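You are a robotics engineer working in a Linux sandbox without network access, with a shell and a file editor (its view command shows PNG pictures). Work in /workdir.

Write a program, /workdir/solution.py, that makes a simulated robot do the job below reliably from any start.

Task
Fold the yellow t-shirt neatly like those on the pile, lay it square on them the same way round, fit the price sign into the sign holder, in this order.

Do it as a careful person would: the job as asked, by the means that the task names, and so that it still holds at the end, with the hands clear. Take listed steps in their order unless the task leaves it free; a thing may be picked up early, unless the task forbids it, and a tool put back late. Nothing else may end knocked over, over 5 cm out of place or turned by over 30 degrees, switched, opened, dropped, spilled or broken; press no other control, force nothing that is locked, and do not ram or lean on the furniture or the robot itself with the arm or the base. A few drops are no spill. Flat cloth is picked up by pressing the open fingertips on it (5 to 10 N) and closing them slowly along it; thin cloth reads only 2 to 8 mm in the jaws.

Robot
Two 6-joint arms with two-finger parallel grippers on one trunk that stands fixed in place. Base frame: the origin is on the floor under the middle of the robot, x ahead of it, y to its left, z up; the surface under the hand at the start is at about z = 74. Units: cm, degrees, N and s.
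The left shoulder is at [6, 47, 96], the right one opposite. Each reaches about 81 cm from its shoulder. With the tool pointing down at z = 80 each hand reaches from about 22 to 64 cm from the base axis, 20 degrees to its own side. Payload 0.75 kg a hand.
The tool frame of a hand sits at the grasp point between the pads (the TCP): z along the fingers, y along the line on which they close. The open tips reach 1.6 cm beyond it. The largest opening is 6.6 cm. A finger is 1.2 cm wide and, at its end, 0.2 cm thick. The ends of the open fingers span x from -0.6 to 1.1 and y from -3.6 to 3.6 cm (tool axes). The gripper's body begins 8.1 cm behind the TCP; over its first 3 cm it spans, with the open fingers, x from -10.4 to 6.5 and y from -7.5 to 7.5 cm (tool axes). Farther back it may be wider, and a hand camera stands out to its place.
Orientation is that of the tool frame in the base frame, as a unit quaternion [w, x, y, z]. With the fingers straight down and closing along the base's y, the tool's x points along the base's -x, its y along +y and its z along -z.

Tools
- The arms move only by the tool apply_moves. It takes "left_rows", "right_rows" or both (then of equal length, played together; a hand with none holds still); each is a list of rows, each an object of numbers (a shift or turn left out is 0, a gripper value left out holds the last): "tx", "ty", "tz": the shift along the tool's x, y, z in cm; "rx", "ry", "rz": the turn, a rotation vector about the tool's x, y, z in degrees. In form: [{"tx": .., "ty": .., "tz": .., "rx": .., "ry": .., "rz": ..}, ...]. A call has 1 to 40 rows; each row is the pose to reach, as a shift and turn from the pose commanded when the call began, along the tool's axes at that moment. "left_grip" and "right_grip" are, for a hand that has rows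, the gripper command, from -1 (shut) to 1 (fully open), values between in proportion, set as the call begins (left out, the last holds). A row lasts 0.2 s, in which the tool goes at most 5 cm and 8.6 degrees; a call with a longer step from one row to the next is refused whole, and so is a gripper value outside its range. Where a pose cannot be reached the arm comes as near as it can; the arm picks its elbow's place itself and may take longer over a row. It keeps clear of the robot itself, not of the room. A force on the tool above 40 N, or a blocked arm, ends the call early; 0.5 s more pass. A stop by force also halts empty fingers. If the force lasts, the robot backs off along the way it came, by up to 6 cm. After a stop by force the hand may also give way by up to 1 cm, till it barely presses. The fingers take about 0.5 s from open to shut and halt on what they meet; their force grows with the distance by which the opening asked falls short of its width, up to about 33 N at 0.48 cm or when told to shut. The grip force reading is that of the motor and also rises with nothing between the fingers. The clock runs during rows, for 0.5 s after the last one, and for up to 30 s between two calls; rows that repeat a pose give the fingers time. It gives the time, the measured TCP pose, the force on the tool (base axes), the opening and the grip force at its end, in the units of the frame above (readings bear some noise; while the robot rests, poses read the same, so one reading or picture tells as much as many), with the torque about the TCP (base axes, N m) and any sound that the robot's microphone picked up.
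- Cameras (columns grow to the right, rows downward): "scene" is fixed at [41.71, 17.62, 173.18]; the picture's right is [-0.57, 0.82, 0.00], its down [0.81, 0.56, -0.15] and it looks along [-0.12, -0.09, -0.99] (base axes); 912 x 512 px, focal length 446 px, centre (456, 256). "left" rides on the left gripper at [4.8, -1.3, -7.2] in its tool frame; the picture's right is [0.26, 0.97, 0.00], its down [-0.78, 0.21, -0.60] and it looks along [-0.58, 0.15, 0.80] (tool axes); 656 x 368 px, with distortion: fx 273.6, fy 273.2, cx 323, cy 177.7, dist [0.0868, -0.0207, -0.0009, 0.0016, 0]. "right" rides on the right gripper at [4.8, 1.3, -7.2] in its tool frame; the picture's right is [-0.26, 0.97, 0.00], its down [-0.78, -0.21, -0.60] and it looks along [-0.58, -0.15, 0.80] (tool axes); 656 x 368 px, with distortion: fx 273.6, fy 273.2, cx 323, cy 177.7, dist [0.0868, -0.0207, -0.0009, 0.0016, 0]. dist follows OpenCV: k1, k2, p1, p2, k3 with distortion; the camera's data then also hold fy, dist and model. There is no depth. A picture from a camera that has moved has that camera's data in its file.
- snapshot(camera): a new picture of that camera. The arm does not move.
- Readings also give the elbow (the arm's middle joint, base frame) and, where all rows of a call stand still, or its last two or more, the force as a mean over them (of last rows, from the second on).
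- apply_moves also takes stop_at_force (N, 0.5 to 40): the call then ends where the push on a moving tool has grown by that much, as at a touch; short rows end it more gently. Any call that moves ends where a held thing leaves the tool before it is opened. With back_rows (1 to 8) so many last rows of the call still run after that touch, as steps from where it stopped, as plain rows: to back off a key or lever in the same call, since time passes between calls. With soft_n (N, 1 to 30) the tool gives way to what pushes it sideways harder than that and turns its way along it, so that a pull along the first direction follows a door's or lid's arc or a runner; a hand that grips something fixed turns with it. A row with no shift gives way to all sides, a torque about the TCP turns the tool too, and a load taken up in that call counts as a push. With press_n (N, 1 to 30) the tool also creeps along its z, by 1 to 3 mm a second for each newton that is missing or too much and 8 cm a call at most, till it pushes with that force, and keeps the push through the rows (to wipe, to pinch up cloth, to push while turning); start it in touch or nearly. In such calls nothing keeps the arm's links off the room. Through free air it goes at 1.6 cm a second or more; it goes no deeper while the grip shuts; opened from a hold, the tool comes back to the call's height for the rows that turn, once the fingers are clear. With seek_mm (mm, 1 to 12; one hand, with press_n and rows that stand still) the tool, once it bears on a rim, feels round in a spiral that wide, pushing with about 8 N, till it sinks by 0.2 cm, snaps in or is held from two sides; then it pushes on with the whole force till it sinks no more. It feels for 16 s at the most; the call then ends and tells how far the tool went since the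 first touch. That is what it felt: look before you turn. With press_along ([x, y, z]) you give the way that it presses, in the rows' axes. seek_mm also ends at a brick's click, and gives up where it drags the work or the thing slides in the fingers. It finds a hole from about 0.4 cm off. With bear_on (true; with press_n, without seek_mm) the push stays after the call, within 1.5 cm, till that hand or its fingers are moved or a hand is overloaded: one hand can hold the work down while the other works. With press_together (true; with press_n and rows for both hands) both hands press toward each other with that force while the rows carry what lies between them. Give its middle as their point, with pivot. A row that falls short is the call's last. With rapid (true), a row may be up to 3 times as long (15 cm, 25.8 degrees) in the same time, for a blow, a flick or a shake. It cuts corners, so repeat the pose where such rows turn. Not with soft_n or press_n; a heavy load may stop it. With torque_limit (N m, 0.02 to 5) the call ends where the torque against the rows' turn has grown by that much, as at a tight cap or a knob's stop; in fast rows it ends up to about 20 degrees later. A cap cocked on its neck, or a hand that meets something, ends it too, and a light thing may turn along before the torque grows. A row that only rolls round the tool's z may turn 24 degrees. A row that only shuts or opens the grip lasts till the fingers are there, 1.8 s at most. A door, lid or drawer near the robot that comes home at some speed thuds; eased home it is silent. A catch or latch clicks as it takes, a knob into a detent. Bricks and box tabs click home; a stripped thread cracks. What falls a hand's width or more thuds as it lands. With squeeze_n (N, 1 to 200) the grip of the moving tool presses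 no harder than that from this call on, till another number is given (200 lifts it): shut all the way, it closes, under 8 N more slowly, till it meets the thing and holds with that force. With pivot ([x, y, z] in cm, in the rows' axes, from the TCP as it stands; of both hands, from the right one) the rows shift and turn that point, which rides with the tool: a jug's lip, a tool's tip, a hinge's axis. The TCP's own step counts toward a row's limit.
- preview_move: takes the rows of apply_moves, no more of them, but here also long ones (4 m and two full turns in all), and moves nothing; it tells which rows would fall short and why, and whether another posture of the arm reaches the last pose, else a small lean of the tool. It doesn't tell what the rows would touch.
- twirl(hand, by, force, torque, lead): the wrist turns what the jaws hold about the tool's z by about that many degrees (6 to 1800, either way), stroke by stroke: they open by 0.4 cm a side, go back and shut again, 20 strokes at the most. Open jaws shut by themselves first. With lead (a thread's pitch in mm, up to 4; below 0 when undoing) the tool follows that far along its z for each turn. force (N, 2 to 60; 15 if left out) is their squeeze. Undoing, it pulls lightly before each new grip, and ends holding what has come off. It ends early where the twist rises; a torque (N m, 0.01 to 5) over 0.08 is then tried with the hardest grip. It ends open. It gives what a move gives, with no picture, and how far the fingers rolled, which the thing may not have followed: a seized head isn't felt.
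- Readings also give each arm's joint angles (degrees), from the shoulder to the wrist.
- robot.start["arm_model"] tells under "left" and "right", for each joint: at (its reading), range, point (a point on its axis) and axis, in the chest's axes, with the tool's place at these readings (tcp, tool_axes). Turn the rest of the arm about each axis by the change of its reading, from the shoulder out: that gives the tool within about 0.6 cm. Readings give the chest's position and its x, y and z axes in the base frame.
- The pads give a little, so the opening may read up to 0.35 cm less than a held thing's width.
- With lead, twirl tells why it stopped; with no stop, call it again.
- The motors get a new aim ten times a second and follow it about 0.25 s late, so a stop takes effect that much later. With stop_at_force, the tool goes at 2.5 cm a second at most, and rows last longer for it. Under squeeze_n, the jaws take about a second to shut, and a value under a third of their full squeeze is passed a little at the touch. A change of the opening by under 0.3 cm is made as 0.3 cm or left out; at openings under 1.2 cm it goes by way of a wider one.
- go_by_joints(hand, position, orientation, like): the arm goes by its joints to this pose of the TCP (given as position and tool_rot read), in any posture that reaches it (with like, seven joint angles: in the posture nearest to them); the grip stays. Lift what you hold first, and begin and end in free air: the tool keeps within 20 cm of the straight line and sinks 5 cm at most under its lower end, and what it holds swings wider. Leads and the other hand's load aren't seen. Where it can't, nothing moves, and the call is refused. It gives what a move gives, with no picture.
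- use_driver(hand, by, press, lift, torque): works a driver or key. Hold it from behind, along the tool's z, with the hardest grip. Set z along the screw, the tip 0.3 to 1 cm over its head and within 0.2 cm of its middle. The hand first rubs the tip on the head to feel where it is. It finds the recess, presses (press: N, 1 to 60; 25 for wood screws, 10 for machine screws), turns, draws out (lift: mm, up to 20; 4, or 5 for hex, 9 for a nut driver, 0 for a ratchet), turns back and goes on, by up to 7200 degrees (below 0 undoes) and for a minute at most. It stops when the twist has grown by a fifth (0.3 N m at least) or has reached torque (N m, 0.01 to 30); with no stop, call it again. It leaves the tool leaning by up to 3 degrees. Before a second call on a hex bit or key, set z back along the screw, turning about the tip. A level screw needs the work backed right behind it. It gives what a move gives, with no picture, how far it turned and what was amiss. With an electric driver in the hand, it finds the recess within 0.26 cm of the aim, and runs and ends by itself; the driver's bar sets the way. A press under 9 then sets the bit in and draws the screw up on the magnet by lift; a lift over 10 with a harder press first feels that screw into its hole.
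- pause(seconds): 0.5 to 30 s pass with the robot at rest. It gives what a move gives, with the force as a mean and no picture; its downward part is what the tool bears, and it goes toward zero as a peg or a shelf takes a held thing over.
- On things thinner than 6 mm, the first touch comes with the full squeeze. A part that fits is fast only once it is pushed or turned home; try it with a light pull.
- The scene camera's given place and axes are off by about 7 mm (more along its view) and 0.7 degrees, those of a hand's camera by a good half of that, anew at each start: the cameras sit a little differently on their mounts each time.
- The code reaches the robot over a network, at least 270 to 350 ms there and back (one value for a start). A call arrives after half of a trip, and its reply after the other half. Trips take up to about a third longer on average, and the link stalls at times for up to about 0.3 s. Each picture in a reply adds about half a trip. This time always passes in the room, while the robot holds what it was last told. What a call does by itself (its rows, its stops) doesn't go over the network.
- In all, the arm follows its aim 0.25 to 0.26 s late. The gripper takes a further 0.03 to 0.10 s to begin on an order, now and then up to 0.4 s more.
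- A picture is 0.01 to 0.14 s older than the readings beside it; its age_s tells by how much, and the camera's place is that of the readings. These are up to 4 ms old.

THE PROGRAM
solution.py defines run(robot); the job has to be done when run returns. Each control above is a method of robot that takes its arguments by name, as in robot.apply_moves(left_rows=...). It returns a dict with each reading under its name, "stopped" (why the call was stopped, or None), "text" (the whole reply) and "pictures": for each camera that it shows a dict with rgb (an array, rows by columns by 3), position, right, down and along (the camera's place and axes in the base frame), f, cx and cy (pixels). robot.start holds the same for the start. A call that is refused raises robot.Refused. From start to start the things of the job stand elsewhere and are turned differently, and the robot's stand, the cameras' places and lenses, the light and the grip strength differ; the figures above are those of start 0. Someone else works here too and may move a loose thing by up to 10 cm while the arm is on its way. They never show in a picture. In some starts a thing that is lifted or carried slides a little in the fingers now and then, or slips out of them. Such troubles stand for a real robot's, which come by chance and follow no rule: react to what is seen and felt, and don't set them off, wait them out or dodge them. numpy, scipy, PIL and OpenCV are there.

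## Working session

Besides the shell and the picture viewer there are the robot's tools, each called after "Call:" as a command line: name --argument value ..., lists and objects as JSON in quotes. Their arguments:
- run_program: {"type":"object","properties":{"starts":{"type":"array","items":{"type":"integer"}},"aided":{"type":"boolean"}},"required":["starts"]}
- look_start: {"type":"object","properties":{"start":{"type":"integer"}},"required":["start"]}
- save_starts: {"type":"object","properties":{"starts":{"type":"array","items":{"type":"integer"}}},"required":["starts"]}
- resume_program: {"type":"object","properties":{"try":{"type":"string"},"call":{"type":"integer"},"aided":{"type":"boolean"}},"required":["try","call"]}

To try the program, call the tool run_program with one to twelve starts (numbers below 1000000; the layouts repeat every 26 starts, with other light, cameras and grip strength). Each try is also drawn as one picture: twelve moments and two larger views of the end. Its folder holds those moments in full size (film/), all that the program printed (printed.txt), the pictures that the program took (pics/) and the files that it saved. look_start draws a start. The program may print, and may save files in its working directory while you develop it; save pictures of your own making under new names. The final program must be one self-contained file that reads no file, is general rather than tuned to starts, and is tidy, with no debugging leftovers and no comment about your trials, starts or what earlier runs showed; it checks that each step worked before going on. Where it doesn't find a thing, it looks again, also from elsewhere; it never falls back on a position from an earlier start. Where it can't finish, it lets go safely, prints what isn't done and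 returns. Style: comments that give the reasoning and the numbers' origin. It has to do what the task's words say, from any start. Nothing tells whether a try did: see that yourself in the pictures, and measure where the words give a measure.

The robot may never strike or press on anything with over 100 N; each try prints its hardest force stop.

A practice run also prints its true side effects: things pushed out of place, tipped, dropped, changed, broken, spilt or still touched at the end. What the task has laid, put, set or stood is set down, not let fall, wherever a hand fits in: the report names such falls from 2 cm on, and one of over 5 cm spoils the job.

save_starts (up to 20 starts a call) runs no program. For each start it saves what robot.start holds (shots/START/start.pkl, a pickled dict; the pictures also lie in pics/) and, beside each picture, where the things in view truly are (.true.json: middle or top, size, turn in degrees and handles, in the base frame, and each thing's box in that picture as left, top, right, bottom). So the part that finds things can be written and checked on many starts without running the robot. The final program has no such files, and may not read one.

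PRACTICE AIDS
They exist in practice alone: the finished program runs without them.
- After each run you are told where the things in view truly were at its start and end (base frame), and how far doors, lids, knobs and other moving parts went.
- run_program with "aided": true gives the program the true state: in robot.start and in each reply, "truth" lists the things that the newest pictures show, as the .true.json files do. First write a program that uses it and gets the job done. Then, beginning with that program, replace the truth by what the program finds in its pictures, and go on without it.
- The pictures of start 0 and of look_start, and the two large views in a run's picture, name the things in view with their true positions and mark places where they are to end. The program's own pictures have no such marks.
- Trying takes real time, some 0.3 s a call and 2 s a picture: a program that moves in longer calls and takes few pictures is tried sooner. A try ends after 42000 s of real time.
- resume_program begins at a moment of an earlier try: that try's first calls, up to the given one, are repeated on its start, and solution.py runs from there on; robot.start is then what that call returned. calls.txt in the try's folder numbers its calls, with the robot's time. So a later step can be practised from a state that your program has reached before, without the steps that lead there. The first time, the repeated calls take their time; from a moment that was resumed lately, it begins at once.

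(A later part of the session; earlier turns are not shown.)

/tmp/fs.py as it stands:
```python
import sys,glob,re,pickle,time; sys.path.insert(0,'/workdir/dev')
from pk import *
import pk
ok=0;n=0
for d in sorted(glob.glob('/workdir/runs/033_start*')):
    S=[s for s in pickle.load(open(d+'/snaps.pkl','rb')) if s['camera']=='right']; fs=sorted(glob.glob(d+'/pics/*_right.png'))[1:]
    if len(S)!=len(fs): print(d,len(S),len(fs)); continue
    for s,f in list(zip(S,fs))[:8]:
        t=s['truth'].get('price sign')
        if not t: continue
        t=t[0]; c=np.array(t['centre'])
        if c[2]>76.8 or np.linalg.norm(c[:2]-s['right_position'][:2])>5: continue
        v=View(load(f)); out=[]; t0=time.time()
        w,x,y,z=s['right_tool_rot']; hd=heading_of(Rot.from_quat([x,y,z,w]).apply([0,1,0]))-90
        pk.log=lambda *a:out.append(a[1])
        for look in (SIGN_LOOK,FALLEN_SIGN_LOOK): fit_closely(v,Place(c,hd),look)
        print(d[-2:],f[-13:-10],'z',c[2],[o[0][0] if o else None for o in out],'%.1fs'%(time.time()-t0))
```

```bash
cd /workdir && sed -n 275,325p src/p5.py && cat src/p1.py
```

```text
        arms, headings = self.arms, {}
        for count in range(4):
            poses = {}
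            for hand, grip in grips.items():
                spot = at(grip.spot, self.room.height(grip.spot) + 0.3)
                headings[hand], tilt = level(hand, spot, grip.heading, grip.tilt)
                poses[hand] = swung(touching(spot, headings[hand], tilt), spot, way(headings[hand]), grip.roll)
            arms.touch_down(poses, {hand: grip.jaws for hand, grip in grips.items()})
            for hand in grips:
                arms.press(hand, 6)
                arms.set_jaws({hand: 1.3}, **arms.pressing(hand, 6))
                self.shut_on_cloth(hand)
            self.taken_at.update(poses)
            # After a miss the fingers try again close by, opened wider. In the end a thin hold has to do.
            grips = {hand: grip._replace(spot=grip.spot + grip.shift, jaws=min(grip.jaws + 0.7, 6.6))
                     for hand, grip in grips.items() if arms.opening(hand) < (grip.thick if count < 2 else HELD)}
            if not grips:
                return headings
            arms.set_jaws({hand: grip.jaws for hand, grip in grips.items()})
        raise Trouble("the fingers get no hold of the cloth")

    def shut_on_cloth(self, hand):
        """Jaws that meet cloth slowly halt at a few newtons; eased and shut anew, they grip fully."""
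        arms = self.arms
        point, turn = arms.aimed[hand]
        arms.play({hand: [(point - 0.3 * UP, turn)]}, {hand: 0})
        out = [(arms.opening(hand), arms.reply[hand + "_grip_force"])]  #DEV
        for ease in (0.1, 0.1, 0.3):
            if arms.reply[hand + "_grip_force"] > 14:
                break
            arms.set_jaws({hand: arms.opening(hand) + ease})
            arms.set_jaws({hand: 0})
            out.append((arms.opening(hand), arms.reply[hand + "_grip_force"]))  #DEV
        log('GRIP', hand, out)  #DEV

    def check_hold(self, hands=HANDS):
        if any(self.arms.opening(hand) < HELD for hand in hands):
            raise Slip("the shirt slipped from the fingers")

    def carry(self, routes, **options):
        """Move the hands with the cloth in them."""
        self.arms.move(routes, stops=1, **options)
        self.check_hold(routes)
        # The soft arms trail by up to 5 cm.
        if any(np.linalg.norm(self.arms.pose(hand)[0] - poses[-1][0]) > 7 for hand, poses in routes.items()):
            raise Trouble("the arms do not get through with the shirt")

    def lead(self, stages, pose):
        """Carry cloth through stages, each a point for each hand's fingertips. What a hand misses
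        at one stage is made up for at the next, so that both keep level with each other."""
        arms, extra = self.arms, dict.fromkeys(HANDS, 0)
"""Fold the yellow t-shirt, lay it on the pile, then fit the price sign into its holder.

Units are cm, degrees and N, in the base frame. A "heading" is an angle about the vertical,
0 being straight ahead.
"""
import copy
from typing import NamedTuple

import cv2
import numpy as np
from scipy import ndimage
from scipy.optimize import least_squares, minimize
from scipy.spatial.transform import Rotation as Rot

TABLE = 74.0
HANDS = ("left", "right")
SHOULDER = {"left": np.array([6.0, 47.0, 96.0]), "right": np.array([6.0, -47.0, 96.0])}
UP = np.array([0.0, 0.0, 1.0])
TIP = 1.6                       # the fingertips' reach beyond the TCP
HELD = 0.08                     # cloth in the jaws reads 0.12 cm or more, empty jaws 0.05 at most

# Sizes of the things, as measured on them.
PILE_LONG, PILE_WIDE, PILE_TOP = 22.9, 18.9, 78.2
STACK_TOP = 81.5                # with the folded shirt on it
SIGN_WIDE, SIGN_THICK, SIGN_HIGH = 5.0, 1.2, 5.0
HOLDER_LONG, HOLDER_WIDE, HOLDER_TOP = 8.0, 4.15, 76.0
SLOT_FLOOR = 74.6
MAY_STAY = (3.6, 22.0)          # a pile moved and turned by less is safely within 5 cm and 30 degrees

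# The shirt is doubled across first, on the pile. Both long folds then come from one move: it hangs
# from its right crease and is laid on the pile again with a turn of direction at the left crease.
HALF = 22.2                     # from the hem to the pinches that leave the hem level with the shoulders
NECK = 21.8                     # from the cross fold to the neck then
SEAM = 14.1                     # from the middle to the pinches at the side seams, 1.8 cm inside them
SLEEVE = 22.3                   # from the middle to the pinches at the sleeves' ends
SPREAD_FROM = (-1.0, -2.5)      # the hands' line, about the hem: it lands that much ahead and to the left
CREASE = 8.1                    # from the middle to the long folds, which bulge by 1 cm more
NEAR_PINCH, FAR_PINCH = 2.4, 19.8   # from the cross fold to the left and the right hand's pinch
TRAIL = 25.5                    # the doubled shirt is laid over this way, so that it trails flat
DOUBLED = (-11.2, CREASE - 4.7)  # its fold's middle on the pile: both pinches have the pile under them


class Trouble(Exception):
    """A step did not work; the message says what was seen or felt."""


class Slip(Trouble):
    """The shirt has left the fingers."""


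# ---------------------------------------------------------------- geometry

def vec(*values):
    return np.array(values, float)


def at(point, z):
    """The point moved to height z."""
    return vec(point[0], point[1], z)


def unit(v):
    return v / np.linalg.norm(v)


def way(heading):
    angle = np.radians(heading)
    return np.stack([np.cos(angle), np.sin(angle), 0 * angle], -1)


def heading_of(v):
    return np.degrees(np.arctan2(v[..., 1], v[..., 0]))


def wrap(angle):
    return (angle + 180) % 360 - 180


def nearest_turn(angle, target, period=180):
    """The angle, plus whole periods, that is nearest to the target."""
    return angle + period * round((target - angle) / period)


def ramp(x, zero, one):
    return np.clip((x - zero) / (one - zero), 0, 1)


def combinations(*ranges):
    return np.stack(np.meshgrid(*ranges, indexing="ij"), -1).reshape(-1, len(ranges)).astype(float)


class Place:
    """A point on the table with a heading: the frame in which a flat thing is described."""

    def __init__(self, origin, heading):
        self.origin, self.heading = at(origin, 0), float(heading)
        self.ahead, self.left = way(heading), way(heading + 90)

    def __call__(self, ahead, left=0.0, z=0.0):
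        return self.origin + self.ahead * ahead + self.left * left + UP * z

    def to_base(self, points):
        return self.origin + points @ np.array([self.ahead, self.left, UP])

    def to_own(self, points):
        return (points - self.origin) @ np.array([self.ahead, self.left, UP]).T

    def gap(self, other):
        """How far another place is from this one, and by how much it is turned."""
        return np.linalg.norm(other.origin - self.origin), abs(wrap(other.heading - self.heading))

    def near(self, other, cm, degrees):
        return bool(np.all(np.array(self.gap(other)) <= (cm, degrees)))

    def outside(self, points, long, wide):
        """How far points lie outside a rectangle about the origin; negative within it."""
        own = np.abs(self.to_own(points))
        return np.maximum(own[..., 0] - long / 2, own[..., 1] - wide / 2)
```

```bash
cd /workdir && cat src/p3.py
```

```text
# ---------------------------------------------------------------- pictures

class Camera:
    """The camera of a picture, shifted and turned from where the picture says it is."""

    def __init__(self, picture, shift=np.zeros(3), turn=Rot.identity()):
        self.position = np.array(picture["position"], float) + shift
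        self.axes = turn.apply([picture["right"], picture["down"], picture["along"]])
        self.focal = vec(picture["f"], picture.get("fy", picture["f"]))
        self.centre = vec(picture["cx"], picture["cy"])
        self.dist = picture.get("dist")

    def project(self, points):
        own = (points - self.position) @ self.axes.T
        xy = own[..., :2] / np.maximum(own[..., 2:], 1e-3)
        if self.dist is not None:
            k1, k2, p1, p2, k3 = self.dist
            x, y = xy[..., 0], xy[..., 1]
            r2 = np.minimum(x * x + y * y, 3.0)       # the model folds back beyond the picture
            radial = 1 + k1 * r2 + k2 * r2 ** 2 + k3 * r2 ** 3
            xy = np.stack([x * radial + 2 * p1 * x * y + p2 * (r2 + 2 * x * x),
                           y * radial + p1 * (r2 + 2 * y * y) + 2 * p2 * x * y], -1)
        return xy * self.focal + self.centre


class View(Camera):
    """A picture, sorted into the colours of the job."""

    def __init__(self, picture, shift=np.zeros(3), turn=Rot.identity()):
        super().__init__(picture, shift, turn)
        # Colour ratios are taken relative to the green table's, which cancels the camera's
        # colour cast and most of the shadows.
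        rgb = cv2.GaussianBlur(picture["rgb"].astype(np.float32), (0, 0), 0.7)
        r, g, b = np.moveaxis(np.log(rgb + 4), -1, 0)
        ratios = np.stack([r - g, b - g, g], -1)
        greenish = (r - g < -0.1) & (b - g < -0.05) & (rgb[..., 1] > 50)
        table_colour = np.median(ratios[greenish], axis=0) if greenish.mean() > 0.02 else vec(-0.19, -0.25, 4.8)
        red, blue, light = np.moveaxis(ratios - table_colour, -1, 0).astype(np.float32)
        # Clusters as (red, blue): table (0, 0), cloth (0.4, -0.4), holder (0.7, -0.05), sign and
        # robot (0.3, 0.2), the print's mountain (0.1, 0.6) and sun (1.05, -0.15).
        neutral = ramp(blue + 0.5 * red, 0.08, 0.26) * ramp(red, 0.60, 0.45) * ramp(blue - red, 0.45, 0.30)
        self.maps = {
            "table": ramp(red, 0.26, 0.10) * ramp(red, -0.26, -0.16) * ramp(blue, 0.20, 0.10),
            "cloth": ramp(red, 0.12, 0.30) * ramp(blue + 1.3 * np.maximum(red - 0.42, 0), -0.05, -0.25),
            "holder": ramp(red, 0.25, 0.55) * ramp(blue, -0.32, -0.20) * ramp(light, -0.05, -0.25),
            "grey": neutral * ramp(light, 0.25, 0.05),
            "sign": ramp(red, 0.06, 0.24) * ramp(red, 0.60, 0.45) * ramp(blue, -0.15, -0.02) * ramp(light, -0.1, -0.4),
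            "sign top": neutral * ramp(red - blue, 0.42, 0.26),     # it may glare as bright as the table
            "mountain": ramp(blue, 0.35, 0.50) * ramp(light, -1.0, -0.8),
            "sun": ramp(red, 0.75, 0.90) * ramp(light, -0.65, -0.50),
            "light": light,
        }

    def sample(self, colour, points):
        """How much the picture shows of a colour at these points; NaN where they are out of view."""
        uv = self.project(points)
        return ndimage.map_coordinates(self.maps[colour], [uv[..., 1], uv[..., 0]], order=1, cval=np.nan)

    def sees(self, points):
        return ~np.isnan(self.sample("table", points))


class Chart:
    """A grid over the ground that the arms can reach, to see pictures as from straight above."""
    STEP = 0.25
    POINTS = np.stack(np.meshgrid(np.arange(15, 95, STEP), np.arange(-50, 75, STEP), 0.0, indexing="ij"), -1)[:, :, 0]

    @classmethod
    def of(cls, view, colour, z):
        return view.sample(colour, cls.POINTS + UP * z)

    @classmethod
    def cells(cls, points):
        cells = np.round((points - cls.POINTS[0, 0])[..., :2] / cls.STEP).astype(np.int32)
        return np.clip(cells, 0, np.array(cls.POINTS.shape[:2], np.int32) - 1)

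    @classmethod
    def read(cls, chart, points):
        return chart[tuple(np.moveaxis(cls.cells(points), -1, 0))]

    @classmethod
    def blobs(cls, mask, least):
        """The connected parts of at least that area (cm2), each as its points, largest first."""
        labels, count = ndimage.label(mask)
        sizes = np.bincount(labels.ravel(), minlength=count + 1) * cls.STEP ** 2
        return [cls.POINTS[labels == k] for k in np.argsort(-sizes) if k and sizes[k] >= least]


class Outline:
    """The edge of an upright prism, to be matched against the edge of a colour in a picture.

    corners run counter-clockwise in the thing's own frame. A side that faces the camera ends in
    the picture at the thing's foot, any other at its top.
    """
    STEPS = np.array([-1, -0.6, -0.2, 0.2, 0.6, 1])[:, None, None]      # across an edge, from within

    def __init__(self, colour, corners, foot, top, closed=True, spacing=0.5):
        corners = np.array(corners, float)
        points, normals = [], []
        for a, b in list(zip(corners, np.roll(corners, -1, 0)))[:None if closed else -1]:
            count = max(1, round(np.linalg.norm(b - a) / spacing))
            points += [[*(a + (b - a) * (i + 0.5) / count), 0] for i in range(count)]
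            normals += [unit(vec(b[1] - a[1], a[0] - b[0], 0))] * count
        self.colour, self.foot, self.top = colour, foot, top
        self.corners, self.points, self.normals = np.pad(corners, ((0, 0), (0, 1))), np.array(points), np.array(normals)

    def edge(self, view, place):
        """Points along the edge as the camera sees it, and the outward directions there."""
        points = place.to_base(self.points)
        normals = place.to_base(self.normals) - place.origin
        points[:, 2] = np.where(np.sum((view.position - points) * normals, -1) > 0, self.foot, self.top)
        return points, normals

    def contrast(self, view, place, band):
        """Per edge point, the colour's share just inside minus just outside; NaN if unseen."""
        points, normals = self.edge(view, place)
        shares = view.sample(self.colour, points + normals * self.STEPS * band)
        return shares[:3].mean(0) - shares[3:].mean(0)

    def match(self, view, place, band):
        """The share of the edge that is in view, and its mean contrast there."""
        contrast = self.contrast(view, place, band)
        seen = ~np.isnan(contrast)
        return seen.mean(), contrast[seen].mean() if seen.any() else 0.0


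class Block(Outline):
    """The outline of a small box, whose upright edges are a large part of what is seen."""

    def edge(self, view, place):
        rays = np.vstack([place.to_base(self.corners + UP * z) for z in (self.foot, self.top)]) - view.position
        level = view.position + rays * (self.top - view.position[2]) / rays[:, 2:]
        hull = level[cv2.convexHull(level[:, :2].astype(np.float32), returnPoints=False).ravel()]
        sides = np.roll(hull, -1, 0) - hull
        lengths = np.linalg.norm(sides, axis=1)
        along = (np.arange(len(self.points)) + 0.5) / len(self.points) * lengths.sum()
        side = np.searchsorted(np.cumsum(lengths), along)
        ahead = sides[side] / lengths[side, None]
        return hull[side] + ahead * (along - (np.cumsum(lengths) - lengths)[side])[:, None], np.cross(ahead, UP)


def descend(cost, start, steps):
    start = np.array(start, float)
    simplex = np.vstack([start, start + np.diag(steps)])
    return minimize(cost, start, method="Nelder-Mead",
                    options={"initial_simplex": simplex, "xatol": 0.01, "fatol": 0.01})


def fit(view, outlines, guesses, bands):
    """The place, near one of the guesses, where the outlines match best; bands narrow in turn."""
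    def cost(x, band):
        return -sum(np.nansum(outline.contrast(view, Place(x, x[2]), band)) for outline in outlines)

    size = np.linalg.norm(outlines[0].points, axis=1).mean()
    found = sorted(([*guess.origin[:2], guess.heading] for guess in guesses), key=lambda x: cost(x, bands[0]))[:4]
    for band in bands:
        fits = [descend(lambda x: cost(x, band), x, [band, band, np.degrees(band / size)]) for x in found]
        found = [min(fits, key=lambda result: result.fun).x]
    return Place(found[0], found[0][2])


def box(long, wide):
    return [(-long / 2, -wide / 2), (long / 2, -wide / 2), (long / 2, wide / 2), (-long / 2, wide / 2)]


def mirrored(right_half):
    return right_half + [(ahead, -left) for ahead, left in right_half[::-1]]


def print_outlines(neck, z):
    """The sun and the blue mountain on the chest, for a shirt with its neck points that far ahead."""
    sun = [(neck - 12 + 1.5 * np.cos(a), -2.35 + 1.5 * np.sin(a)) for a in np.arange(12) * np.pi / 6]
    mountain = [(neck - 17.2, 0.3), (neck - 15.3, -0.6), (neck - 13, 1.0), (neck - 13, 2.4), (neck - 17.2, 5.2)]
    return [Outline("sun", sun, z, z), Outline("mountain", mountain, z, z)]


def top_outlines(z):
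    """The sign's top face from close behind it, and the edge where its darker end face begins."""
    corners = box(SIGN_WIDE, SIGN_THICK)
    return [Outline("sign top", corners, z, z, spacing=0.2), Outline("light", corners[::-3], z, z, closed=False, spacing=0.3)]


# A folded shirt from above, about the middle of its box, collar ahead.
FOLDED = mirrored([(-11, -4), (-10.3, -8.4), (0, -8.9), (8.8, -9), (9.6, -6.9), (11, -5.1), (9.9, -2)])
PILE_LOOK = [Outline("cloth", FOLDED, TABLE + 1, PILE_TOP - 0.3), *print_outlines(11, PILE_TOP)]
PACKET_LOOK = print_outlines(11, STACK_TOP)
# The spread shirt's lower half, about the middle of its hem.
FLAT_LOOK = [Outline("cloth", [(20, 15.5), (0, 15.5), (0, -15.5), (20, -15.5)], TABLE, TABLE + 0.4, closed=False)]
# The print of the doubled shirt on the pile, about the middle of its fold.
DOUBLED_LOOK = print_outlines(NECK, PILE_TOP + 1)
HOLDER_LOOK = [Block("holder", box(HOLDER_LONG, HOLDER_WIDE), TABLE + 0.5, HOLDER_TOP, spacing=0.25)]
# The lower half of the standing sign mirrors the table's green.
SIGN_LOOK = [Block("sign", box(SIGN_WIDE, SIGN_THICK), TABLE + SIGN_HIGH / 2, TABLE + SIGN_HIGH, spacing=0.2)]
SIGN_TOP_LOOK, SEATED_SIGN_LOOK = top_outlines(TABLE + SIGN_HIGH), top_outlines(SLOT_FLOOR + SIGN_HIGH)
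FALLEN_SIGN_LOOK = [Block("sign", box(SIGN_WIDE, SIGN_HIGH), TABLE + SIGN_THICK / 2, TABLE + SIGN_THICK, spacing=0.3)]


def fingertip_offset(view, empty, tip, along):
    """Where a picture shows the shut fingers' tip, less where it is read; None if it is hidden.

    The fingers are the grey wedge that the picture without hands doesn't show.
    """
    ray = tip - view.position
    place = Place(tip, heading_of(along - ray * along[2] / ray[2]))
    steps = np.arange(-6, 6, 0.1)
    own = np.stack(np.meshgrid(steps, steps, tip[2], indexing="ij"), -1)[:, :, 0]
    points = place.to_base(own)
    labels, count = ndimage.label(ndimage.binary_opening(view.sample("grey", points) - empty.sample("grey", points) > 0.4))
    if not count:
        return None
    wedge = own[labels == np.bincount(labels.ravel())[1:].argmax() + 1]
    back = wedge[:, 0].max() - wedge[:, 0]
    end = wedge[back < 0.25].mean(0)
    # The wedge widens by 0.9 cm for each cm; the gripper's body, if it hides the tip, is blunt.
    widths = [np.ptp(wedge[back < depth, 1]) for depth in (0.55, 1.55)]
    if widths[0] > 1.3 or not 0.8 < widths[1] < 3 or not view.sees(place(end[0] + 1, end[1], tip[2])[None])[0]:
        return None
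    return place(end[0] + 0.3, end[1]) - place.origin


def fit_errors(picture, sightings):
    """The errors of the scene camera (shift, turn) and of both arms, from sightings of fingertips.

    A sighting is (hand, pose as read, the tip's pixel). An arm's waist and forearm are read
    wrongly by angles that cancel at the tip when the tool points down, 64 cm from the waist's
    axis and 20 cm from the forearm's; with a straight wrist the tip is up to 3 cm off.
    """
    def misfit(x):
        camera = Camera(picture, x[:3], Rot.from_rotvec(x[3:6], degrees=True))
        errors = dict(zip(HANDS, x[6:].reshape(2, 4)))
        terms = [x[:6] / vec(0.6, 0.6, 1.0, 0.6, 0.6, 0.6)]
        for waist, roll, dx, dy in errors.values():
            terms.append([waist / 1.3, (roll + 3.2 * waist) / 0.6, dx / 0.3, dy / 0.3])
        for hand, read, pixel in sightings:
            point, turn = true_pose(hand, read, errors[hand])
            tip = point + TIP * turn.apply(UP)
            off = (camera.project(tip) - pixel) / camera.focal * (camera.position - tip)[2] / 0.15
            terms.append(off / (1 + off @ off / 9) ** 0.25)       # a stray sighting counts less
        return np.concatenate(terms)

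    x = least_squares(misfit, np.zeros(14)).x
    return (x[:3], Rot.from_rotvec(x[3:6], degrees=True)), dict(zip(HANDS, x[6:].reshape(2, 4)))


def mount_error(view, point, turn):
    """How far a hand's camera sits from its given place, in the axes of the tool at that pose.
    It is told by the dark open fingers against the table; None if they don't stand out."""
    # A finger's last 2 cm as the camera sees it: its inner edge, its tip and its back.
    finger = np.array([(-0.32, 3.3, -0.4), (0.06, 3.3, TIP), (1.1, 3.3, 1.5), (1.42, 4.32, -0.5)])
    points, normals = [], []
    for side in (1, -1):
        corners = point + turn.apply(finger * (1, side, 1))
        for a, b in zip(corners, corners[1:]):
            points += list(np.linspace(a, b, 10)[1:-1])
            normals += [side * unit(np.cross(b - a, a - view.position))] * 8

    def contrast(shift, band):
        light = ramp(view.sample("light", points - turn.apply(shift) + normals * Outline.STEPS * band), -1.5, -0.3)
        return np.nan_to_num(light[3:] - light[:3]).mean(0)

    shift = max(combinations(*[np.arange(-1.6, 1.7, 0.4)] * 3), key=lambda shift: contrast(shift, 0.5).sum())
    for band in (0.5, 0.25, 0.1):
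        shift = descend(lambda shift: -contrast(shift, band).sum(), shift, [band] * 3).x
    log('MOUNT', shift, contrast(shift, 0.15).reshape(2, -1).mean(1))  #DEV
    return shift if contrast(shift, 0.15).reshape(2, -1).mean(1).min() > 0.35 else None


# ---------------------------------------------------------------- finding things

def table_top(view, z=TABLE):
    """The part of the chart at height z that has the table behind it."""
    green = Chart.blobs(Chart.of(view, "table", z) > 0.5, 30)
    mask = np.zeros(Chart.POINTS.shape[:2], np.uint8)
    if green:
        cells = Chart.cells(np.vstack([part for part in green if len(part) > len(green[0]) / 8]))
        cv2.fillConvexPoly(mask, cv2.convexHull(cells[:, ::-1].copy()), 1)
    return mask > 0


def best_small_thing(view, looks, blobs, band):
    """Fit each look to each blob. Gives the place that stands out best, or None."""
    found = []
    for blob in blobs:
        for look in looks:
            place = fit(view, look, [Place(blob.mean(0), heading) for heading in range(0, 180, 15)], (2 * band, band))
            seen, contrast = look[0].match(view, place, 2 * band)
            points, normals = look[0].edge(view, place)
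            on_table = np.nanmean(view.sample("table", points + normals)) if seen else 0
            if seen > 0.7 and contrast > 0.48 and on_table > 0.4:
                found.append((contrast + 0.3 * on_table, len(found), place))
    return max(found)[2] if found else None


def find_holder(view):
    brown = ndimage.binary_opening(Chart.of(view, "holder", HOLDER_TOP) > 0.5) & table_top(view, HOLDER_TOP)
    brown &= distance("right", Chart.POINTS) < 85
    blobs = [blob for blob in Chart.blobs(brown, 8) if len(blob) * Chart.STEP ** 2 < 70]
    found = best_small_thing(view, [HOLDER_LOOK], blobs, 0.4)
    return found and Place(found.origin, nearest_turn(found.heading, 90))


def fit_closely(view, near, *looks):
    """A small thing near that place in a hand camera's picture: its place and the look that fits
    it best, or twice None."""
    found = []
    for look in looks:
        turns = range(-30, 46, 15) if look is FALLEN_SIGN_LOOK else (-12, 0, 12)
        guesses = [Place(near(ahead, left), near.heading + turn)
                   for ahead, left, turn in combinations(range(-2, 3), np.arange(-2, 2.1, 0.5), turns)]
        place = fit(view, look, guesses, (0.6, 0.3, 0.15))
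        seen, contrast = look[0].match(view, place, 0.3)
        if seen > 0.5 and contrast > 0.3:
            found.append((contrast, len(found), place, look))
    log('CLOSE', [(round(float(f[0]), 2), f[1], f[2], looks.index(f[3])) for f in sorted(found)[-1:]])  #DEV
    return max(found)[2:] if found else (None, None)


def top_edge(view, lying):
    """The fallen sign's place, headed to its top edge: its pale text lies nearer to that."""
    own = combinations(*[np.arange(-2.1, 2.11, 0.05)] * 2, [TABLE + SIGN_THICK])
    light = np.nan_to_num(view.sample("light", lying.to_base(own)), nan=-9)
    text = own[light > (np.median(light) + np.percentile(light, 98)) / 2].mean(0)
    log('TEXT', lying, text)  #DEV
    return Place(lying.origin, lying.heading + nearest_turn(0, heading_of(text), 90))


def find_sign(view, holder):
    """The place of the sign, standing or fallen; None if it isn't seen."""
    dark = (Chart.of(view, "sign", TABLE + 4) > 0.5) & ndimage.binary_erosion(table_top(view, TABLE + 4), iterations=2)
    dark &= (holder.outside(Chart.POINTS, HOLDER_LONG, HOLDER_WIDE) > 0) & (distance("right", Chart.POINTS) < 85)
    blobs = [blob for blob in Chart.blobs(ndimage.binary_opening(dark), 2.5) if len(blob) * Chart.STEP ** 2 < 45]
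    found = best_small_thing(view, [SIGN_LOOK, FALLEN_SIGN_LOOK], blobs, 0.35)
    return found and Place(found.origin, nearest_turn(found.heading, holder.heading))


def find_pile(view, near=None):
    """The pile's place, collar ahead: anywhere, or within 12 cm of where it was."""
    cloth = ndimage.binary_fill_holes(Chart.of(view, "cloth", PILE_TOP) > 0.5)
    spots = Chart.POINTS[::8, ::8][ndimage.binary_dilation(cloth, iterations=16)[::8, ::8]]
    headings = range(-180, 180, 12) if near is None else near.heading + np.arange(-36, 37, 12)
    suns = [blob.mean(0) for blob in Chart.blobs(Chart.of(view, "sun", PILE_TOP) > 0.5, 2) if len(blob) < 300]
    guesses = [Place(sun + way(heading) + 2.35 * way(heading + 90), heading) for sun in suns for heading in headings]
    guesses += [Place(spot, heading) for spot in spots for heading in headings if abs(wrap(heading)) < 50]
    guesses = [guess for guess in guesses if near is None or np.linalg.norm(guess.origin - near.origin) < 12]
    if not guesses:
        return None
    place = fit(view, PILE_LOOK, guesses, (2, 1, 0.5))
    seen, contrast = PILE_LOOK[0].match(view, place, 1)
    log('   FIND PILE', place, seen, contrast)  #DEV
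    return place if seen > 0.3 and contrast > 0.4 else None


class Likeness:
    """How the pile with the shirt on it looked at a known place, to find it again after a push."""
    POINTS = combinations(np.arange(-15, 15.1, 0.5), np.arange(-13, 13.1, 0.5), [STACK_TOP - 0.5])

    def __init__(self, view, place):
        self.colours = self.read(view, place)

    def read(self, view, place):
        return np.array([view.sample(colour, place.to_base(self.POINTS)) for colour in ("cloth", "sun", "mountain")])

    def misfit(self, view, x):
        errors = np.sum((self.read(view, Place(x, x[2])) - self.colours) ** 2 * vec(1, 3, 3)[:, None], 0)
        return 1.0 if np.isnan(errors).mean() > 0.65 else np.nanmean(errors)

    def find(self, view, near):
        guesses = ([*guess.origin[:2], guess.heading] for guess in around(near, 12, 18))
        best = min((descend(lambda x: self.misfit(view, x), x, (1, 1, 4))
                    for x in sorted(guesses, key=lambda x: self.misfit(view, x))[:4]), key=lambda result: result.fun)
        log('   LIKENESS', best.x, best.fun)  #DEV
        return Place(best.x, best.x[2]) if best.fun < 0.12 else None


def around(place, spread, turn):
    """Places within that many cm and degrees of a place."""
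    steps = np.arange(-spread, spread + 0.1, 2)
    return [Place(place(ahead, left), place.heading + angle)
            for ahead in steps for left in steps for angle in np.arange(-turn, turn + 0.1, 6)]


def loose_cloth(view, pile):
    """The points of the table that the loose shirt covers in the picture, or None."""
    cloth = ndimage.binary_opening(ndimage.binary_fill_holes(Chart.of(view, "cloth", TABLE) > 0.5), iterations=2)
    hidden = np.zeros(cloth.shape, np.uint8)
    corners = np.pad(box(PILE_LONG + 2, PILE_WIDE + 2), ((0, 0), (0, 1)))
    rays = np.vstack([pile.to_base(corners + UP * z) for z in (TABLE, PILE_TOP)]) - view.position
    shadow = view.position + rays * (TABLE - view.position[2]) / rays[:, 2:]
    cv2.fillConvexPoly(hidden, cv2.convexHull(Chart.cells(shadow)[:, ::-1].copy()), 1)
    blobs = Chart.blobs(cloth & (hidden == 0) & table_top(view), 25)
    return blobs[0] if blobs else None


def sleeve_ends(cloth, skew=0.0):
    """The right and the left sleeve's end: the two points of the cloth that lie farthest apart.

    With a skew, the right one is the outermost in a direction turned by that angle.
    """
    hull = cloth[cv2.convexHull(cloth[:, :2].astype(np.float32), returnPoints=False).ravel()]
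    gaps = np.linalg.norm(hull[:, None] - hull, axis=-1)
    right, left = sorted(hull[list(np.unravel_index(gaps.argmax(), gaps.shape))], key=lambda end: end[1])
    return hull[(hull @ way(heading_of(right - left) + skew)).argmax()], left


def whole_in_view(view, cloth):
    return all(view.sees(cloth + way(heading) * 1.5 + UP * TABLE).all() for heading in (0, 90, 180, 270))


def blob_near(view, colour, z, point, radius):
    """The largest patch of a colour whose middle is near a point, or None."""
    blobs = Chart.blobs(Chart.of(view, colour, z) > 0.5, 2)
    return next((blob for blob in blobs if np.linalg.norm(blob.mean(0) - at(point, 0)) < radius), None)


def find_flat(view, guess):
    """The middle of the line for the cross fold, if the shirt lies spread out about there."""
    hem = fit(view, FLAT_LOOK, around(Place(guess(-HALF), guess.heading), 8, 18), (2, 1, 0.5))
    seen, contrast = FLAT_LOOK[0].match(view, hem, 1)
    mountain = blob_near(view, "mountain", TABLE + 1, hem(27, 2.5), 7)
    covered = 1 - np.mean(view.sample("table", hem.to_base(combinations((8, 16, 24, 27), range(-10, 11, 5), [TABLE]))) > 0.5)
    log('FLAT', guess, hem, seen, contrast, covered, None if mountain is None else np.percentile(hem.to_own(mountain)[:, :2], [5, 50], axis=0).ravel())  #DEV
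    if seen < 0.5 or contrast < 0.4 or covered < 0.9:
        return None
    if mountain is None:
        # The shoulders, which were not held up, may lie flopped over the print. A shirt that is
        # rolled up hides it too, but is short and lies askew.
        line = Place(hem(HALF), hem.heading)
        return line if guess.to_own(line.origin)[0] < 5.5 and guess.gap(line)[1] < 14 else None
    # The mountain's foot is 25.5 cm from the hem, unless the hem is tucked under.
    tucked = 25.5 - np.percentile(hem.to_own(mountain)[:, 0], 5)
    return Place(hem(HALF - tucked * (tucked > 1.5)), hem.heading)


def find_doubled(view, guess):
    """The middle of the fold, if the shirt lies doubled about there."""
    chest = fit(view, DOUBLED_LOOK, around(guess, 4, 12), (2, 1, 0.5))
    # The fold lies about half as askew as the print.
    heading = guess.heading + 0.6 * (chest.heading - guess.heading)
    fold = Place(chest(NECK - 14) - way(heading) * (NECK - 14), heading)
    seen, contrast = DOUBLED_LOOK[1].match(view, chest, 1)
    log('DOUBLED', guess, fold, guess.to_own(fold.origin)[:2], chest.heading - guess.heading, seen, contrast)  #DEV
    return fold if seen > 0.5 and contrast > 0.3 and guess.gap(fold)[0] < 4 else None


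def find_collar(view, near, z):
    """The middle of the neck, near that place, or None. The collar's seam shows as a dark line:
    part of an ellipse, whose lowest point is 6.8 cm from the neck."""
    angles = np.radians(np.arange(-68, 41, 3))
    lines = np.array([np.stack([2.7 - (9.5 + out) * np.cos(angles), (6.7 + out) * np.sin(angles), np.full(len(angles), z)], -1)
                      for out in (-0.45, 0, 0.45)])

    def darkness(place):
        inner, seam, outer = view.sample("light", place.to_base(lines))
        return np.nan_to_num(np.clip(np.minimum(inner, outer) - seam, -0.04, 0.08)).mean()

    neck = max((Place(near(*shift), near.heading) for shift in combinations(*[np.arange(-3, 3.1, 0.2)] * 2)), key=darkness)
    log('COLLAR', near.to_own(neck.origin)[:2], round(darkness(neck), 3))  #DEV
    return neck if darkness(neck) > 0.03 else None


def packet_is_neat(view, pile):
    """Whether the print is on top as on the pile, and no cloth juts out beyond the pile's box."""
    chest = fit(view, PACKET_LOOK, around(pile, 4, 12), (2, 1, 0.5))
    seen, contrast = PACKET_LOOK[1].match(view, chest, 1)
    cloth = blob_near(view, "cloth", PILE_TOP + 1, pile.origin, 10)
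    if cloth is None or seen < 0.5 or contrast < 0.25:
        return False
    juts = np.percentile(pile.outside(cloth, PILE_LONG, PILE_WIDE), 99.7)
    log('PACKET', pile.to_own(chest.origin)[:2], chest.heading - pile.heading, contrast, juts)  #DEV
    return pile.near(chest, 3.5, 15) and abs(pile.to_own(chest.origin)[1]) < 2.5 and juts < 2.5
```

```bash
cd /workdir && cat src/p6.py
```

```text
    # ------------------------------------------------------------ the sign

    def sign_grip(self, place):
        """The tool's turn for a sign at that place: in its plane, tipped just enough for the holder."""
        holder = self.room.holder
        tilt = next((tilt for tilt in range(0, 45, 5) if posture("right", holder(0, 0, 85), aim(holder.heading, tilt))[0] > 1), 45)
        return aim(place.heading, tilt)

    def close_view(self, place):
        """The right hand's view of a place, from where its open fingers frame it."""
        turn = self.sign_grip(place)
        back = 2 + 3 * np.linalg.norm(turn.apply(UP)[:2])         # a tipped hand looks farther ahead
        point, turn = leaned("right", place(-back, 0, 84.5), turn, 0.5)
        if np.linalg.norm(self.arms.pose("right")[0] - point) > 25:
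            self.arms.go("right", leaned("right", at(point, 95), turn))
        self.arms.go("right", leaned("right", point + UP * 3, turn), jaws=6.6)
        self.arms.settle("right", (point, turn), tries=2, step=2, hold=1)
        return self.hand_view("right")

    def straddle(self, place, floor):
        """Bring the open fingertips down on both sides of a sign that stands on that floor, to
        half its height. False if they meet something on the way."""
        arms, pose = self.arms, (place(0, 0, floor + SIGN_HIGH / 2 + TIP), self.sign_grip(place))
        arms.settle("right", (pose[0] + UP * 5, pose[1]), tries=2, step=2, jaws=4.5)
        return arms.creep("right", pose, (3.3, 1.5, 0, 0), stop_at_force=18) and np.linalg.norm(pose[0] - arms.pose("right")[0]) < 1

    def shut_on_sign(self):
        self.arms.set_jaws({"right": 0})
        self.taken_at["right"] = self.arms.pose("right")

    def rise(self):
        """Draw the hand straight up, by just enough to clear the sign or the holder."""
        self.arms.creep("right", self.arms.pose("right"), (1.2, 1.6, 2.6, 4.2))

    def leave_sign(self):
        """Open the jaws a little, so that the sign comes to rest but can't topple. Then clear it."""
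        arms = self.arms
        for more in (0.6, 2.5):
            arms.set_jaws({"right": arms.opening("right") + more})
        self.rise()
        arms.lift(["right"], 4)
        self.taken_at.clear()

    def holds_sign(self, width=SIGN_THICK):
        return abs(self.arms.opening("right") - width) < 0.45

    def find_sign_again(self):
        room = self.room
        room.sign = self.find("sign", lambda view: find_sign(view, room.holder), room.sign.origin, room.holder(-10), room.holder(10))
        log('SIGN', room.sign)  #DEV

    def take_sign(self, sign, floor):
        """Lift the sign that stands there. Gives the grip: its foot and turn in the tool's frame;
        None if it isn't held."""
        if self.straddle(sign, floor):
            self.shut_on_sign()
            point, turn = self.arms.pose("right")
            upright = aim(heading_of(turn.apply([0, 1, 0])) - 90)
            foot = sign(0, 0, floor) - point
            foot -= upright.apply([0, 1, 0]) * (foot @ upright.apply([0, 1, 0]))     # the jaws centre it
            if self.holds_sign():
                self.rise()
            if self.holds_sign():
                return turn.inv().apply(foot), turn.inv() * upright
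        self.leave_sign()
        return None

    def pick_sign(self):
        """Take the sign from the table by its top. Gives the grip."""
        room = self.room
        for _ in range(8):
            view = self.close_view(room.sign)
            sign, look = fit_closely(view, room.sign, SIGN_TOP_LOOK, FALLEN_SIGN_LOOK)
            if look is FALLEN_SIGN_LOOK:
                self.stand_sign_up(top_edge(view, sign))
            elif look is SIGN_TOP_LOOK:
                grip = self.take_sign(Place(sign.origin, nearest_turn(sign.heading, room.holder.heading)), TABLE)
                if grip:
                    return grip
            self.find_sign_again()
        raise Trouble("the sign cannot be picked up")

    def stand_sign_up(self, lying):
        """Take the fallen sign across its width, and stand it aside with the hand tipped the other
        way. Where the arm has no room for that, the sign is laid there with its top toward the arm."""
        arms, room = self.arms, self.room
        goal, options = room.sign_aside(), []
        for tilt, roll in combinations(range(-30, 51, 5), (0, 180)):
            point, turn = touching(lying(1, 0, TABLE + 0.1), lying.heading + 180, tilt)
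            point = point + UP * max(TABLE + 0.1 - point[2] + TIP * np.cos(np.radians(tilt)), 0)
            pick = (point, turn * Rot.from_euler("z", roll, degrees=True))
            foot, ease = lying(-SIGN_HIGH / 2, 0, TABLE + SIGN_THICK / 2) - point, room.ease(pick)
            for upright, yaw in combinations((0, 1), range(0, 360, 20)) if ease > 0 else ():
                change = Rot.from_euler("z", yaw, degrees=True) * Rot.from_rotvec(-90 * upright * lying.left, degrees=True)
                put = (goal(0, 0, TABLE + SIGN_THICK / 2 * (1 - upright)) - change.apply(foot), change * pick[1])
                spare, askew = min(ease, room.ease(put)), abs(wrap(lying.heading + yaw + 180 - bearing("right", goal.origin)))
                if spare > 0:
                    options.append((min(spare, 1.5) + (3 if upright else -askew / 30) - change.magnitude() / 5, len(options), pick, put))
        if not options:
            raise Trouble("the fallen sign lies out of reach")
        pick, put = max(options)[2:]
        log('STAND UP', pick[0], pick[1].apply(UP), put[0], put[1].apply(UP))  #DEV
        arms.touch_down({"right": pick}, {"right": 6.6})
        self.shut_on_sign()
        # If the jaws tip the sign onto its side, the same move still brings its top up.
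        if self.holds_sign(SIGN_WIDE) or self.holds_sign():
            arms.go("right", *[leaned("right", at(point, 84), turn, 0.5) for point, turn in (pick, put)], step=3)
            self.set_down(put)
            room.sign = goal
        else:
            self.release(["right"], 6.6)

    def set_down(self, pose):
        """Lower the sign till it rests on the table, with the hand in about this pose, and let go."""
        arms = self.arms
        arms.creep("right", pose, (3, 1.5, 0.5), stop_at_force=14)
        arms.press("right", 4)
        # A sign that has slid in the fingers lands early, by half its height at most.
        if arms.pose("right")[0][2] > pose[0][2] + SIGN_HIGH / 2:
            raise Trouble("the arm cannot set the sign down")
        self.leave_sign()

    @staticmethod
    def sign_pose(place, z, grip):
        """The tool's pose that puts the held sign's foot at that place and height."""
        foot, upright = grip
        turn = aim(place.heading) * upright.inv()
        return at(place.origin, z) - turn.apply(foot), turn

    def stand_sign_aside(self, grip):
        """Stand the held sign on a free part of the table, and see that it stays."""
        place = self.room.sign_aside()
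        self.arms.go("right", self.sign_pose(place, HOLDER_TOP + 4, grip), step=3)
        if self.holds_sign():
            self.set_down(self.sign_pose(place, TABLE, grip))
        self.room.sign = place
        self.find_sign_again()

    def insert_sign(self, slot, grip):
        """Lower the sign into the slot, feeling round for it if the sign lands on the rim.
        True if it has sunk in."""
        arms = self.arms

        def depth():
            point, turn = arms.pose("right")
            log('FOOT', point + turn.apply(grip[0]))  #DEV
            return HOLDER_TOP - (point + turn.apply(grip[0]))[2]

        arms.go("right", self.sign_pose(slot, HOLDER_TOP + 4, grip), step=3)
        if not self.holds_sign():
            return False
        arms.creep("right", self.sign_pose(slot, HOLDER_TOP, grip), (2.5, 1.4, 0.6, 0.1, -0.3))
        arms.play({"right": [arms.aimed["right"]] * 10}, **arms.pressing("right", 3))
        if depth() < 1 and self.holds_sign():
            arms.play({"right": [arms.aimed["right"]] * 8}, seek_mm=5, **arms.pressing("right", 4))
        # The soft arm may be bent against the slot's side, and would spring back on letting go.
        arms.play({"right": [arms.aimed["right"]] * 8}, soft_n=1)
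        return self.holds_sign() and depth() > 0.65

    def sign_is_home(self, slot):
        """Look at the sign in its holder, and right it between the jaws if it leans."""
        for _ in range(3):
            view = self.close_view(slot)
            slot, top = fit_closely(view, slot, HOLDER_LOOK)[0] or slot, fit_closely(view, slot, SEATED_SIGN_LOOK)[0]
            log('SEATED', top and slot.to_own(top.origin))  #DEV
            # Upright, its top is within 0.45 cm of the slot's middle. It is 0.6 cm or more off if
            # the sign has a corner caught on the rim, or leans sideways in the slot's play.
            if top and np.all(np.abs(slot.to_own(top.origin)[:2]) < (0.55, 0.5)):
                return True
            if self.straddle(slot, SLOT_FLOOR):
                self.arms.set_jaws({"right": SIGN_THICK + 0.2})
            self.leave_sign()
        return False

    def fit_sign(self):
        room = self.room
        self.find_sign_again()
        # After a miss the aim is varied by what the look at the holder may be off.
        for count, offset in enumerate([(0, 0), (0, 0), (-0.3, 0.2), (0.3, -0.2), (-0.3, -0.2), (0.3, 0.2)]):
            slot = fit_closely(self.close_view(room.holder), room.holder, HOLDER_LOOK)[0] or room.holder
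            grip = self.pick_sign()
            if self.insert_sign(Place(slot(*offset), slot.heading), grip):
                self.leave_sign()
                room.sign = slot
                if self.sign_is_home(slot):
                    return
                if count > 2:
                    raise Trouble("the sign looks askew in its holder")
                grip = self.take_sign(slot, SLOT_FLOOR)
            else:
                self.rise()
            if grip and self.holds_sign():
                self.stand_sign_aside(grip)
            else:
                self.find_sign_again()
        raise Trouble("the sign does not go into the slot")

    # ------------------------------------------------------------ the whole

    def attempt(self, what, step):
        """Carry out a step and clear the hands. If it fails, say what is not done, and why."""
        try:
            step()
        except (Trouble, self.robot.Refused) as trouble:
            print(f"Not done: {what}; {trouble}.")
            log('TROUBLE', trouble)  #DEV
            return False
        finally:
            self.let_go()
        return True


def run(robot):
    job = Job(robot)
    if job.attempt("any part of the job", job.survey):
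        # The pile goes back to its place, and the sign into its holder, even if the fold fails.
        done = [job.attempt("folding the t-shirt onto the pile", job.fold_shirt),
                job.attempt("pushing the pile back", job.push_pile),
                job.attempt("fitting the price sign", job.fit_sign),
                # The sign may have stood in the way of a push.
                job.attempt("leaving the pile in its place", job.return_pile)]
        if all(done):
            print("Done: the t-shirt lies folded on the pile, and the price sign is in its holder.")
```

```bash
cd /workdir && cat dev/fs.py && cat dev/fl.py && python3 dev/fs.py 046 043 2>&1 | tail -40
```

```text
"""flat state (truth) vs doubled state"""
import sys; sys.path.insert(0,'/workdir/dev')
from pk import *
np.set_printoptions(precision=1,suppress=True,linewidth=200)
for run in sys.argv[1:]:
  for d in sorted(glob.glob(f'runs/{run}_start*')):
    L=open(d+'/log.txt').read().split('\n')
    try: j=next(i for i,l in enumerate(L) if l.startswith('DOUBLED PLAN')); k=next(i for i,l in enumerate(L) if l.startswith('DOUBLED ('))
    except StopIteration: continue
    i=max(i for i in range(j) if L[i].startswith('FLAT (')); q=nums(L[i]); H=Place(vec(q[3],q[4],0),q[5]); G=Place(vec(q[0],q[1],0),q[2])
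    sn=lambda e:np.array(nums([l for l in L[:e] if l.startswith('  snap') and 'own' in l][-1])[1:16]).reshape(5,3)
    a=H.to_own(sn(j)); q=nums(L[j]); F=Place(vec(q[0],q[1],0),q[2]); b=F.to_own(sn(k)); db=nums(L[k])
    print(d[5:8],d[14:].ljust(3),'h%4.0f slid %4.1f'%(H.heading,G.to_own(H(HALF))[0]),'neck',a[4],'slR',a[2,:2],'slL',a[3,:2],'| dbl',np.array(db[6:9]),'%.2f'%db[10],'slR',b[2,:2],'slL',b[3,:2],'neck',b[4,:2],'hem',b[:2,0])
"""fl.py run "starts": the spread shirt in its own frame"""
import sys; sys.path.insert(0,'/workdir/dev')
from pk import *
run=sys.argv[1]; L=[]; s=7
for n in sys.argv[2].split():
    lines,get=shots(f'/workdir/runs/{run}_start{n}')
    for k,l in enumerate([l for l in lines if l.startswith('FLAT (')]):
        q=nums(l); P=Place(vec(q[3],q[4],0),q[5]); v=get(r'^FLAT \(',k)
        g=np.stack(np.meshgrid(np.arange(47,-5,-1/s),np.arange(28,-28,-1/s),74.3,indexing='ij'),-1)[:,:,0]
        uv=v.project(P.to_base(g)).astype(np.float32); im=cv2.remap(v.rgb,uv[...,0],uv[...,1],cv2.INTER_CUBIC)[...,::-1].copy()
        cv2.rectangle(im,(int(12.5*s),int(4.3*s)),(int(43.5*s),int(47*s)),(255,255,255),1); cv2.line(im,(0,int(24.65*s)),(56*s,int(24.65*s)),(0,0,255),1)
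        L.append((im,n))
cv2.imwrite('/workdir/view/a.jpg',montage([a for a,_ in L],int(sys.argv[3]) if len(sys.argv)>3 else 4,None,[b for _,b in L]))
046 210 h -55 slid -1.4 neck [22.   0.8 74.2] slR [ 30.  -23.3] slL [32.1 23.3] | dbl [-0.2  0.8 -4.8] 0.72 slR [ 11.7 -14.3] slL [13.9 18. ] neck [21.5 -1.3] hem [18.1 21.5]
046 212 h -52 slid -0.7 neck [22.7 -0.5 74.2] slR [ 28.6 -23.3] slL [31.2 21. ] | dbl [-0.8  1.9 -4.2] 0.54 slR [ 11.  -18.2] slL [12.  17.1] neck [19.2 -0.5] hem [19.2 21.1]
046 213 h -38 slid -1.8 neck [26.4 -3.9 74.2] slR [ 28.3 -24.1] slL [30.6 19.1] | dbl [-0.4 -0.6 -5.4] 0.74 slR [  9.7 -15.5] slL [10.  16.3] neck [21.2 -0.7] hem [19.5 20.9]
046 216 h -24 slid -1.1 neck [22.   1.5 74.2] slR [ 29.  -21.4] slL [29.8 23.1] | dbl [-0.9  1.6  1. ] 0.65 slR [  9.3 -19.3] slL [11.8 18. ] neck [19.8  1.5] hem [20.7 21.4]
046 217 h -59 slid -1.2 neck [25.4  0.3 74.2] slR [ 30.  -23.2] slL [31.4 21.8] | dbl [-0.4  1.2 -0.4] 0.71 slR [ 11. -16.] slL [ 9.9 18. ] neck [20.2  0.6] hem [18.6 20.4]
046 221 h -65 slid  4.6 neck [22.3 -1.  74.2] slR [ 25.2 -22.4] slL [26.8 18.4] | dbl [ -2.3   2.  -10. ] 0.59 slR [  5.  -15.3] slL [10.6 17.1] neck [19.4 -1.4] hem [18.  22.3]
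046 224 h -43 slid -2.7 neck [23.3  1.2 74.2] slR [ 31.3 -22.2] slL [31.3 23.8] | dbl [-0.7  2.   2.1] 0.63 slR [ 12.3 -16.4] slL [12.4 20.5] neck [21.5  1.2] hem [18.3 20.2]
046 225 h -55 slid -1.2 neck [24.9 -1.  74.2] slR [ 29.3 -24.6] slL [31.  20.3] | dbl [-0.6  0.2 -3. ] 0.75 slR [ 10.  -16.8] slL [10.9 19.2] neck [20.2 -0.4] hem [19.1 19.9]
046 226 h -42 slid -1.9 neck [23.   1.4 74.2] slR [ 29.8 -21.7] slL [32.1 24.4] | dbl [-0.8  1.6  1. ] 0.66 slR [ 11.6 -17.9] slL [14.1 17. ] neck [19.9  2.1] hem [20.6 18.3]
046 227 h -59 slid -0.8 neck [23.1  0.3 74.2] slR [ 30.2 -23.8] slL [31.9 23.1] | dbl [-0.6  1.2 -2. ] 0.58 slR [  9.8 -15.8] slL [13.6 20.9] neck [20.4 -0.5] hem [19.6 21.7]
046 231 h -45 slid  0.4 neck [24.4  1.1 74.2] slR [ 28. -22.] slL [30.7 23.4] | dbl [-0.8  1.  -2.1] 0.70 slR [ 10.8 -15.1] slL [11.8 19.3] neck [19.9  0.3] hem [16.9 21.3]
046 233 h -44 slid  0.6 neck [25.8  0.5 74.2] slR [ 28.9 -23. ] slL [30.2 21.2] | dbl [-0.3  1.  -2. ] 0.72 slR [  7.6 -16.7] slL [ 9.7 19.7] neck [19.9  0.3] hem [18.  21.2]
043 157 h -63 slid  0.4 neck [25.9  0.5 74.2] slR [ 31.2 -23.9] slL [30.1 20.2] | dbl [-2.5  0.9 -0.4] 0.67 slR [  8.6 -16.4] slL [ 9.1 19. ] neck [18.3  0.4] hem [20.8 21.1]
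043 158 h  -5 slid -1.6 neck [27.8 -3.  74.6] slR [ 29.  -23.3] slL [31.8 19.8] | dbl [-0.2 -0.4 -4.4] 0.70 slR [  9.9 -22.7] slL [11.9 18.5] neck [20.7 -2.1] hem [19.4 19.6]
043 160 h -35 slid -1.8 neck [25.6 -0.4 74.2] slR [ 29.6 -22.9] slL [30.4 21.5] | dbl [-0.2  1.3  4.2] 0.63 slR [ 10.3 -17.9] slL [ 9.5 18.5] neck [20.3  0.5] hem [19.8 18. ]
043 161 h -42 slid  1.2 neck [19.5  1.5 74.2] slR [ 25.6 -20.1] slL [30.7 23.3] | dbl [-0.6  1.5 -1.9] 0.71 slR [  8.6 -19.2] slL [11.8 18.9] neck [20.3  0.7] hem [18.8 20.3]
043 169 h -68 slid -2.5 neck [23.4  0.2 74.2] slR [ 32.  -23.5] slL [29.7 22.2] | dbl [-0.6  1.6 -2.8] 0.68 slR [ 10.4 -14.4] slL [10.7 20.8] neck [20.5  0.1] hem [20.1 21.3]
043 172 h -12 slid -0.4 neck [24.5 -0.8 74.2] slR [ 26.3 -23.3] slL [32.  19.3] | dbl [ 0.2 -0.5  0.5] 0.62 slR [  8.2 -16.3] slL [12.5 18. ] neck [20.5 -1. ] hem [19.9 20.4]
043 173 h -45 slid -0.4 neck [23.3 -0.3 74.2] slR [ 27.7 -23.8] slL [32.1 21.9] | dbl [-0.1 -0.6 -2.4] 0.76 slR [  8.2 -17.3] slL [ 9.4 17. ] neck [20.4 -1.2] hem [19.3 20.1]
043 174 h -39 slid  1.4 neck [21.4  1.1 74.2] slR [ 26.7 -22. ] slL [30.1 24.3] | dbl [-0.6  2.4 -5.3] 0.34 slR [  8.1 -16.8] slL [12.  22.1] neck [20.5  0.4] hem [16.4 19.1]
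043 175 h -34 slid -1.4 neck [22.7  0.8 74.2] slR [ 27.7 -21.5] slL [31.4 23. ] | dbl [ 0.2  1.9 -3.7] 0.69 slR [  8.9 -17.3] slL [13.7 21.2] neck [21.9 -0.3] hem [14.3 20.2]
043 180 h -52 slid -3.3 neck [22.1  0.6 74.2] slR [ 32.1 -22.3] slL [30.5 23.6] | dbl [-0.8  2.   1.5] 0.67 slR [ 12.4 -19.2] slL [ 9.9 21.3] neck [20.8  1.8] hem [20.  20.5]
043 181 h -37 slid  0.8 neck [27.1 -1.2 74.2] slR [ 26.9 -22.1] slL [29.6 21.7] | dbl [-0.4  1.3 -1.4] 0.70 slR [  8.1 -18. ] slL [ 8.2 19.6] neck [20.1  0.7] hem [18.2 20.2]
043 199 h -44 slid  1.0 neck [23.8  0.9 74.2] slR [ 28.2 -22.2] slL [29.8 22.6] | dbl [-0.3  1.1  0.3] 0.70 slR [ 11.7 -20.1] slL [ 8.9 19.8] neck [20.   0.7] hem [18.7 18.9]
```

```bash
cd /workdir && python3 dev/fl.py 046 "210 212 213 216 217 221 224 225 226 227 231 233" 2>&1 | tail -3; ls runs | tail -30; df -h /workdir | tail -1
```

```text
044_start173
044_start174
044_start175
044_start180
044_start181
044_start190
045_start158
045_start160
045_start161
045_start164
045_start169
045_start172
045_start173
045_start174
045_start175
045_start180
045_start181
045_start190
046_start210
046_start212
046_start213
046_start216
046_start217
046_start221
046_start224
046_start225
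046_start226
046_start227
046_start231
046_start233
/dev/vda        252G  3.7G   78G   5% /
```

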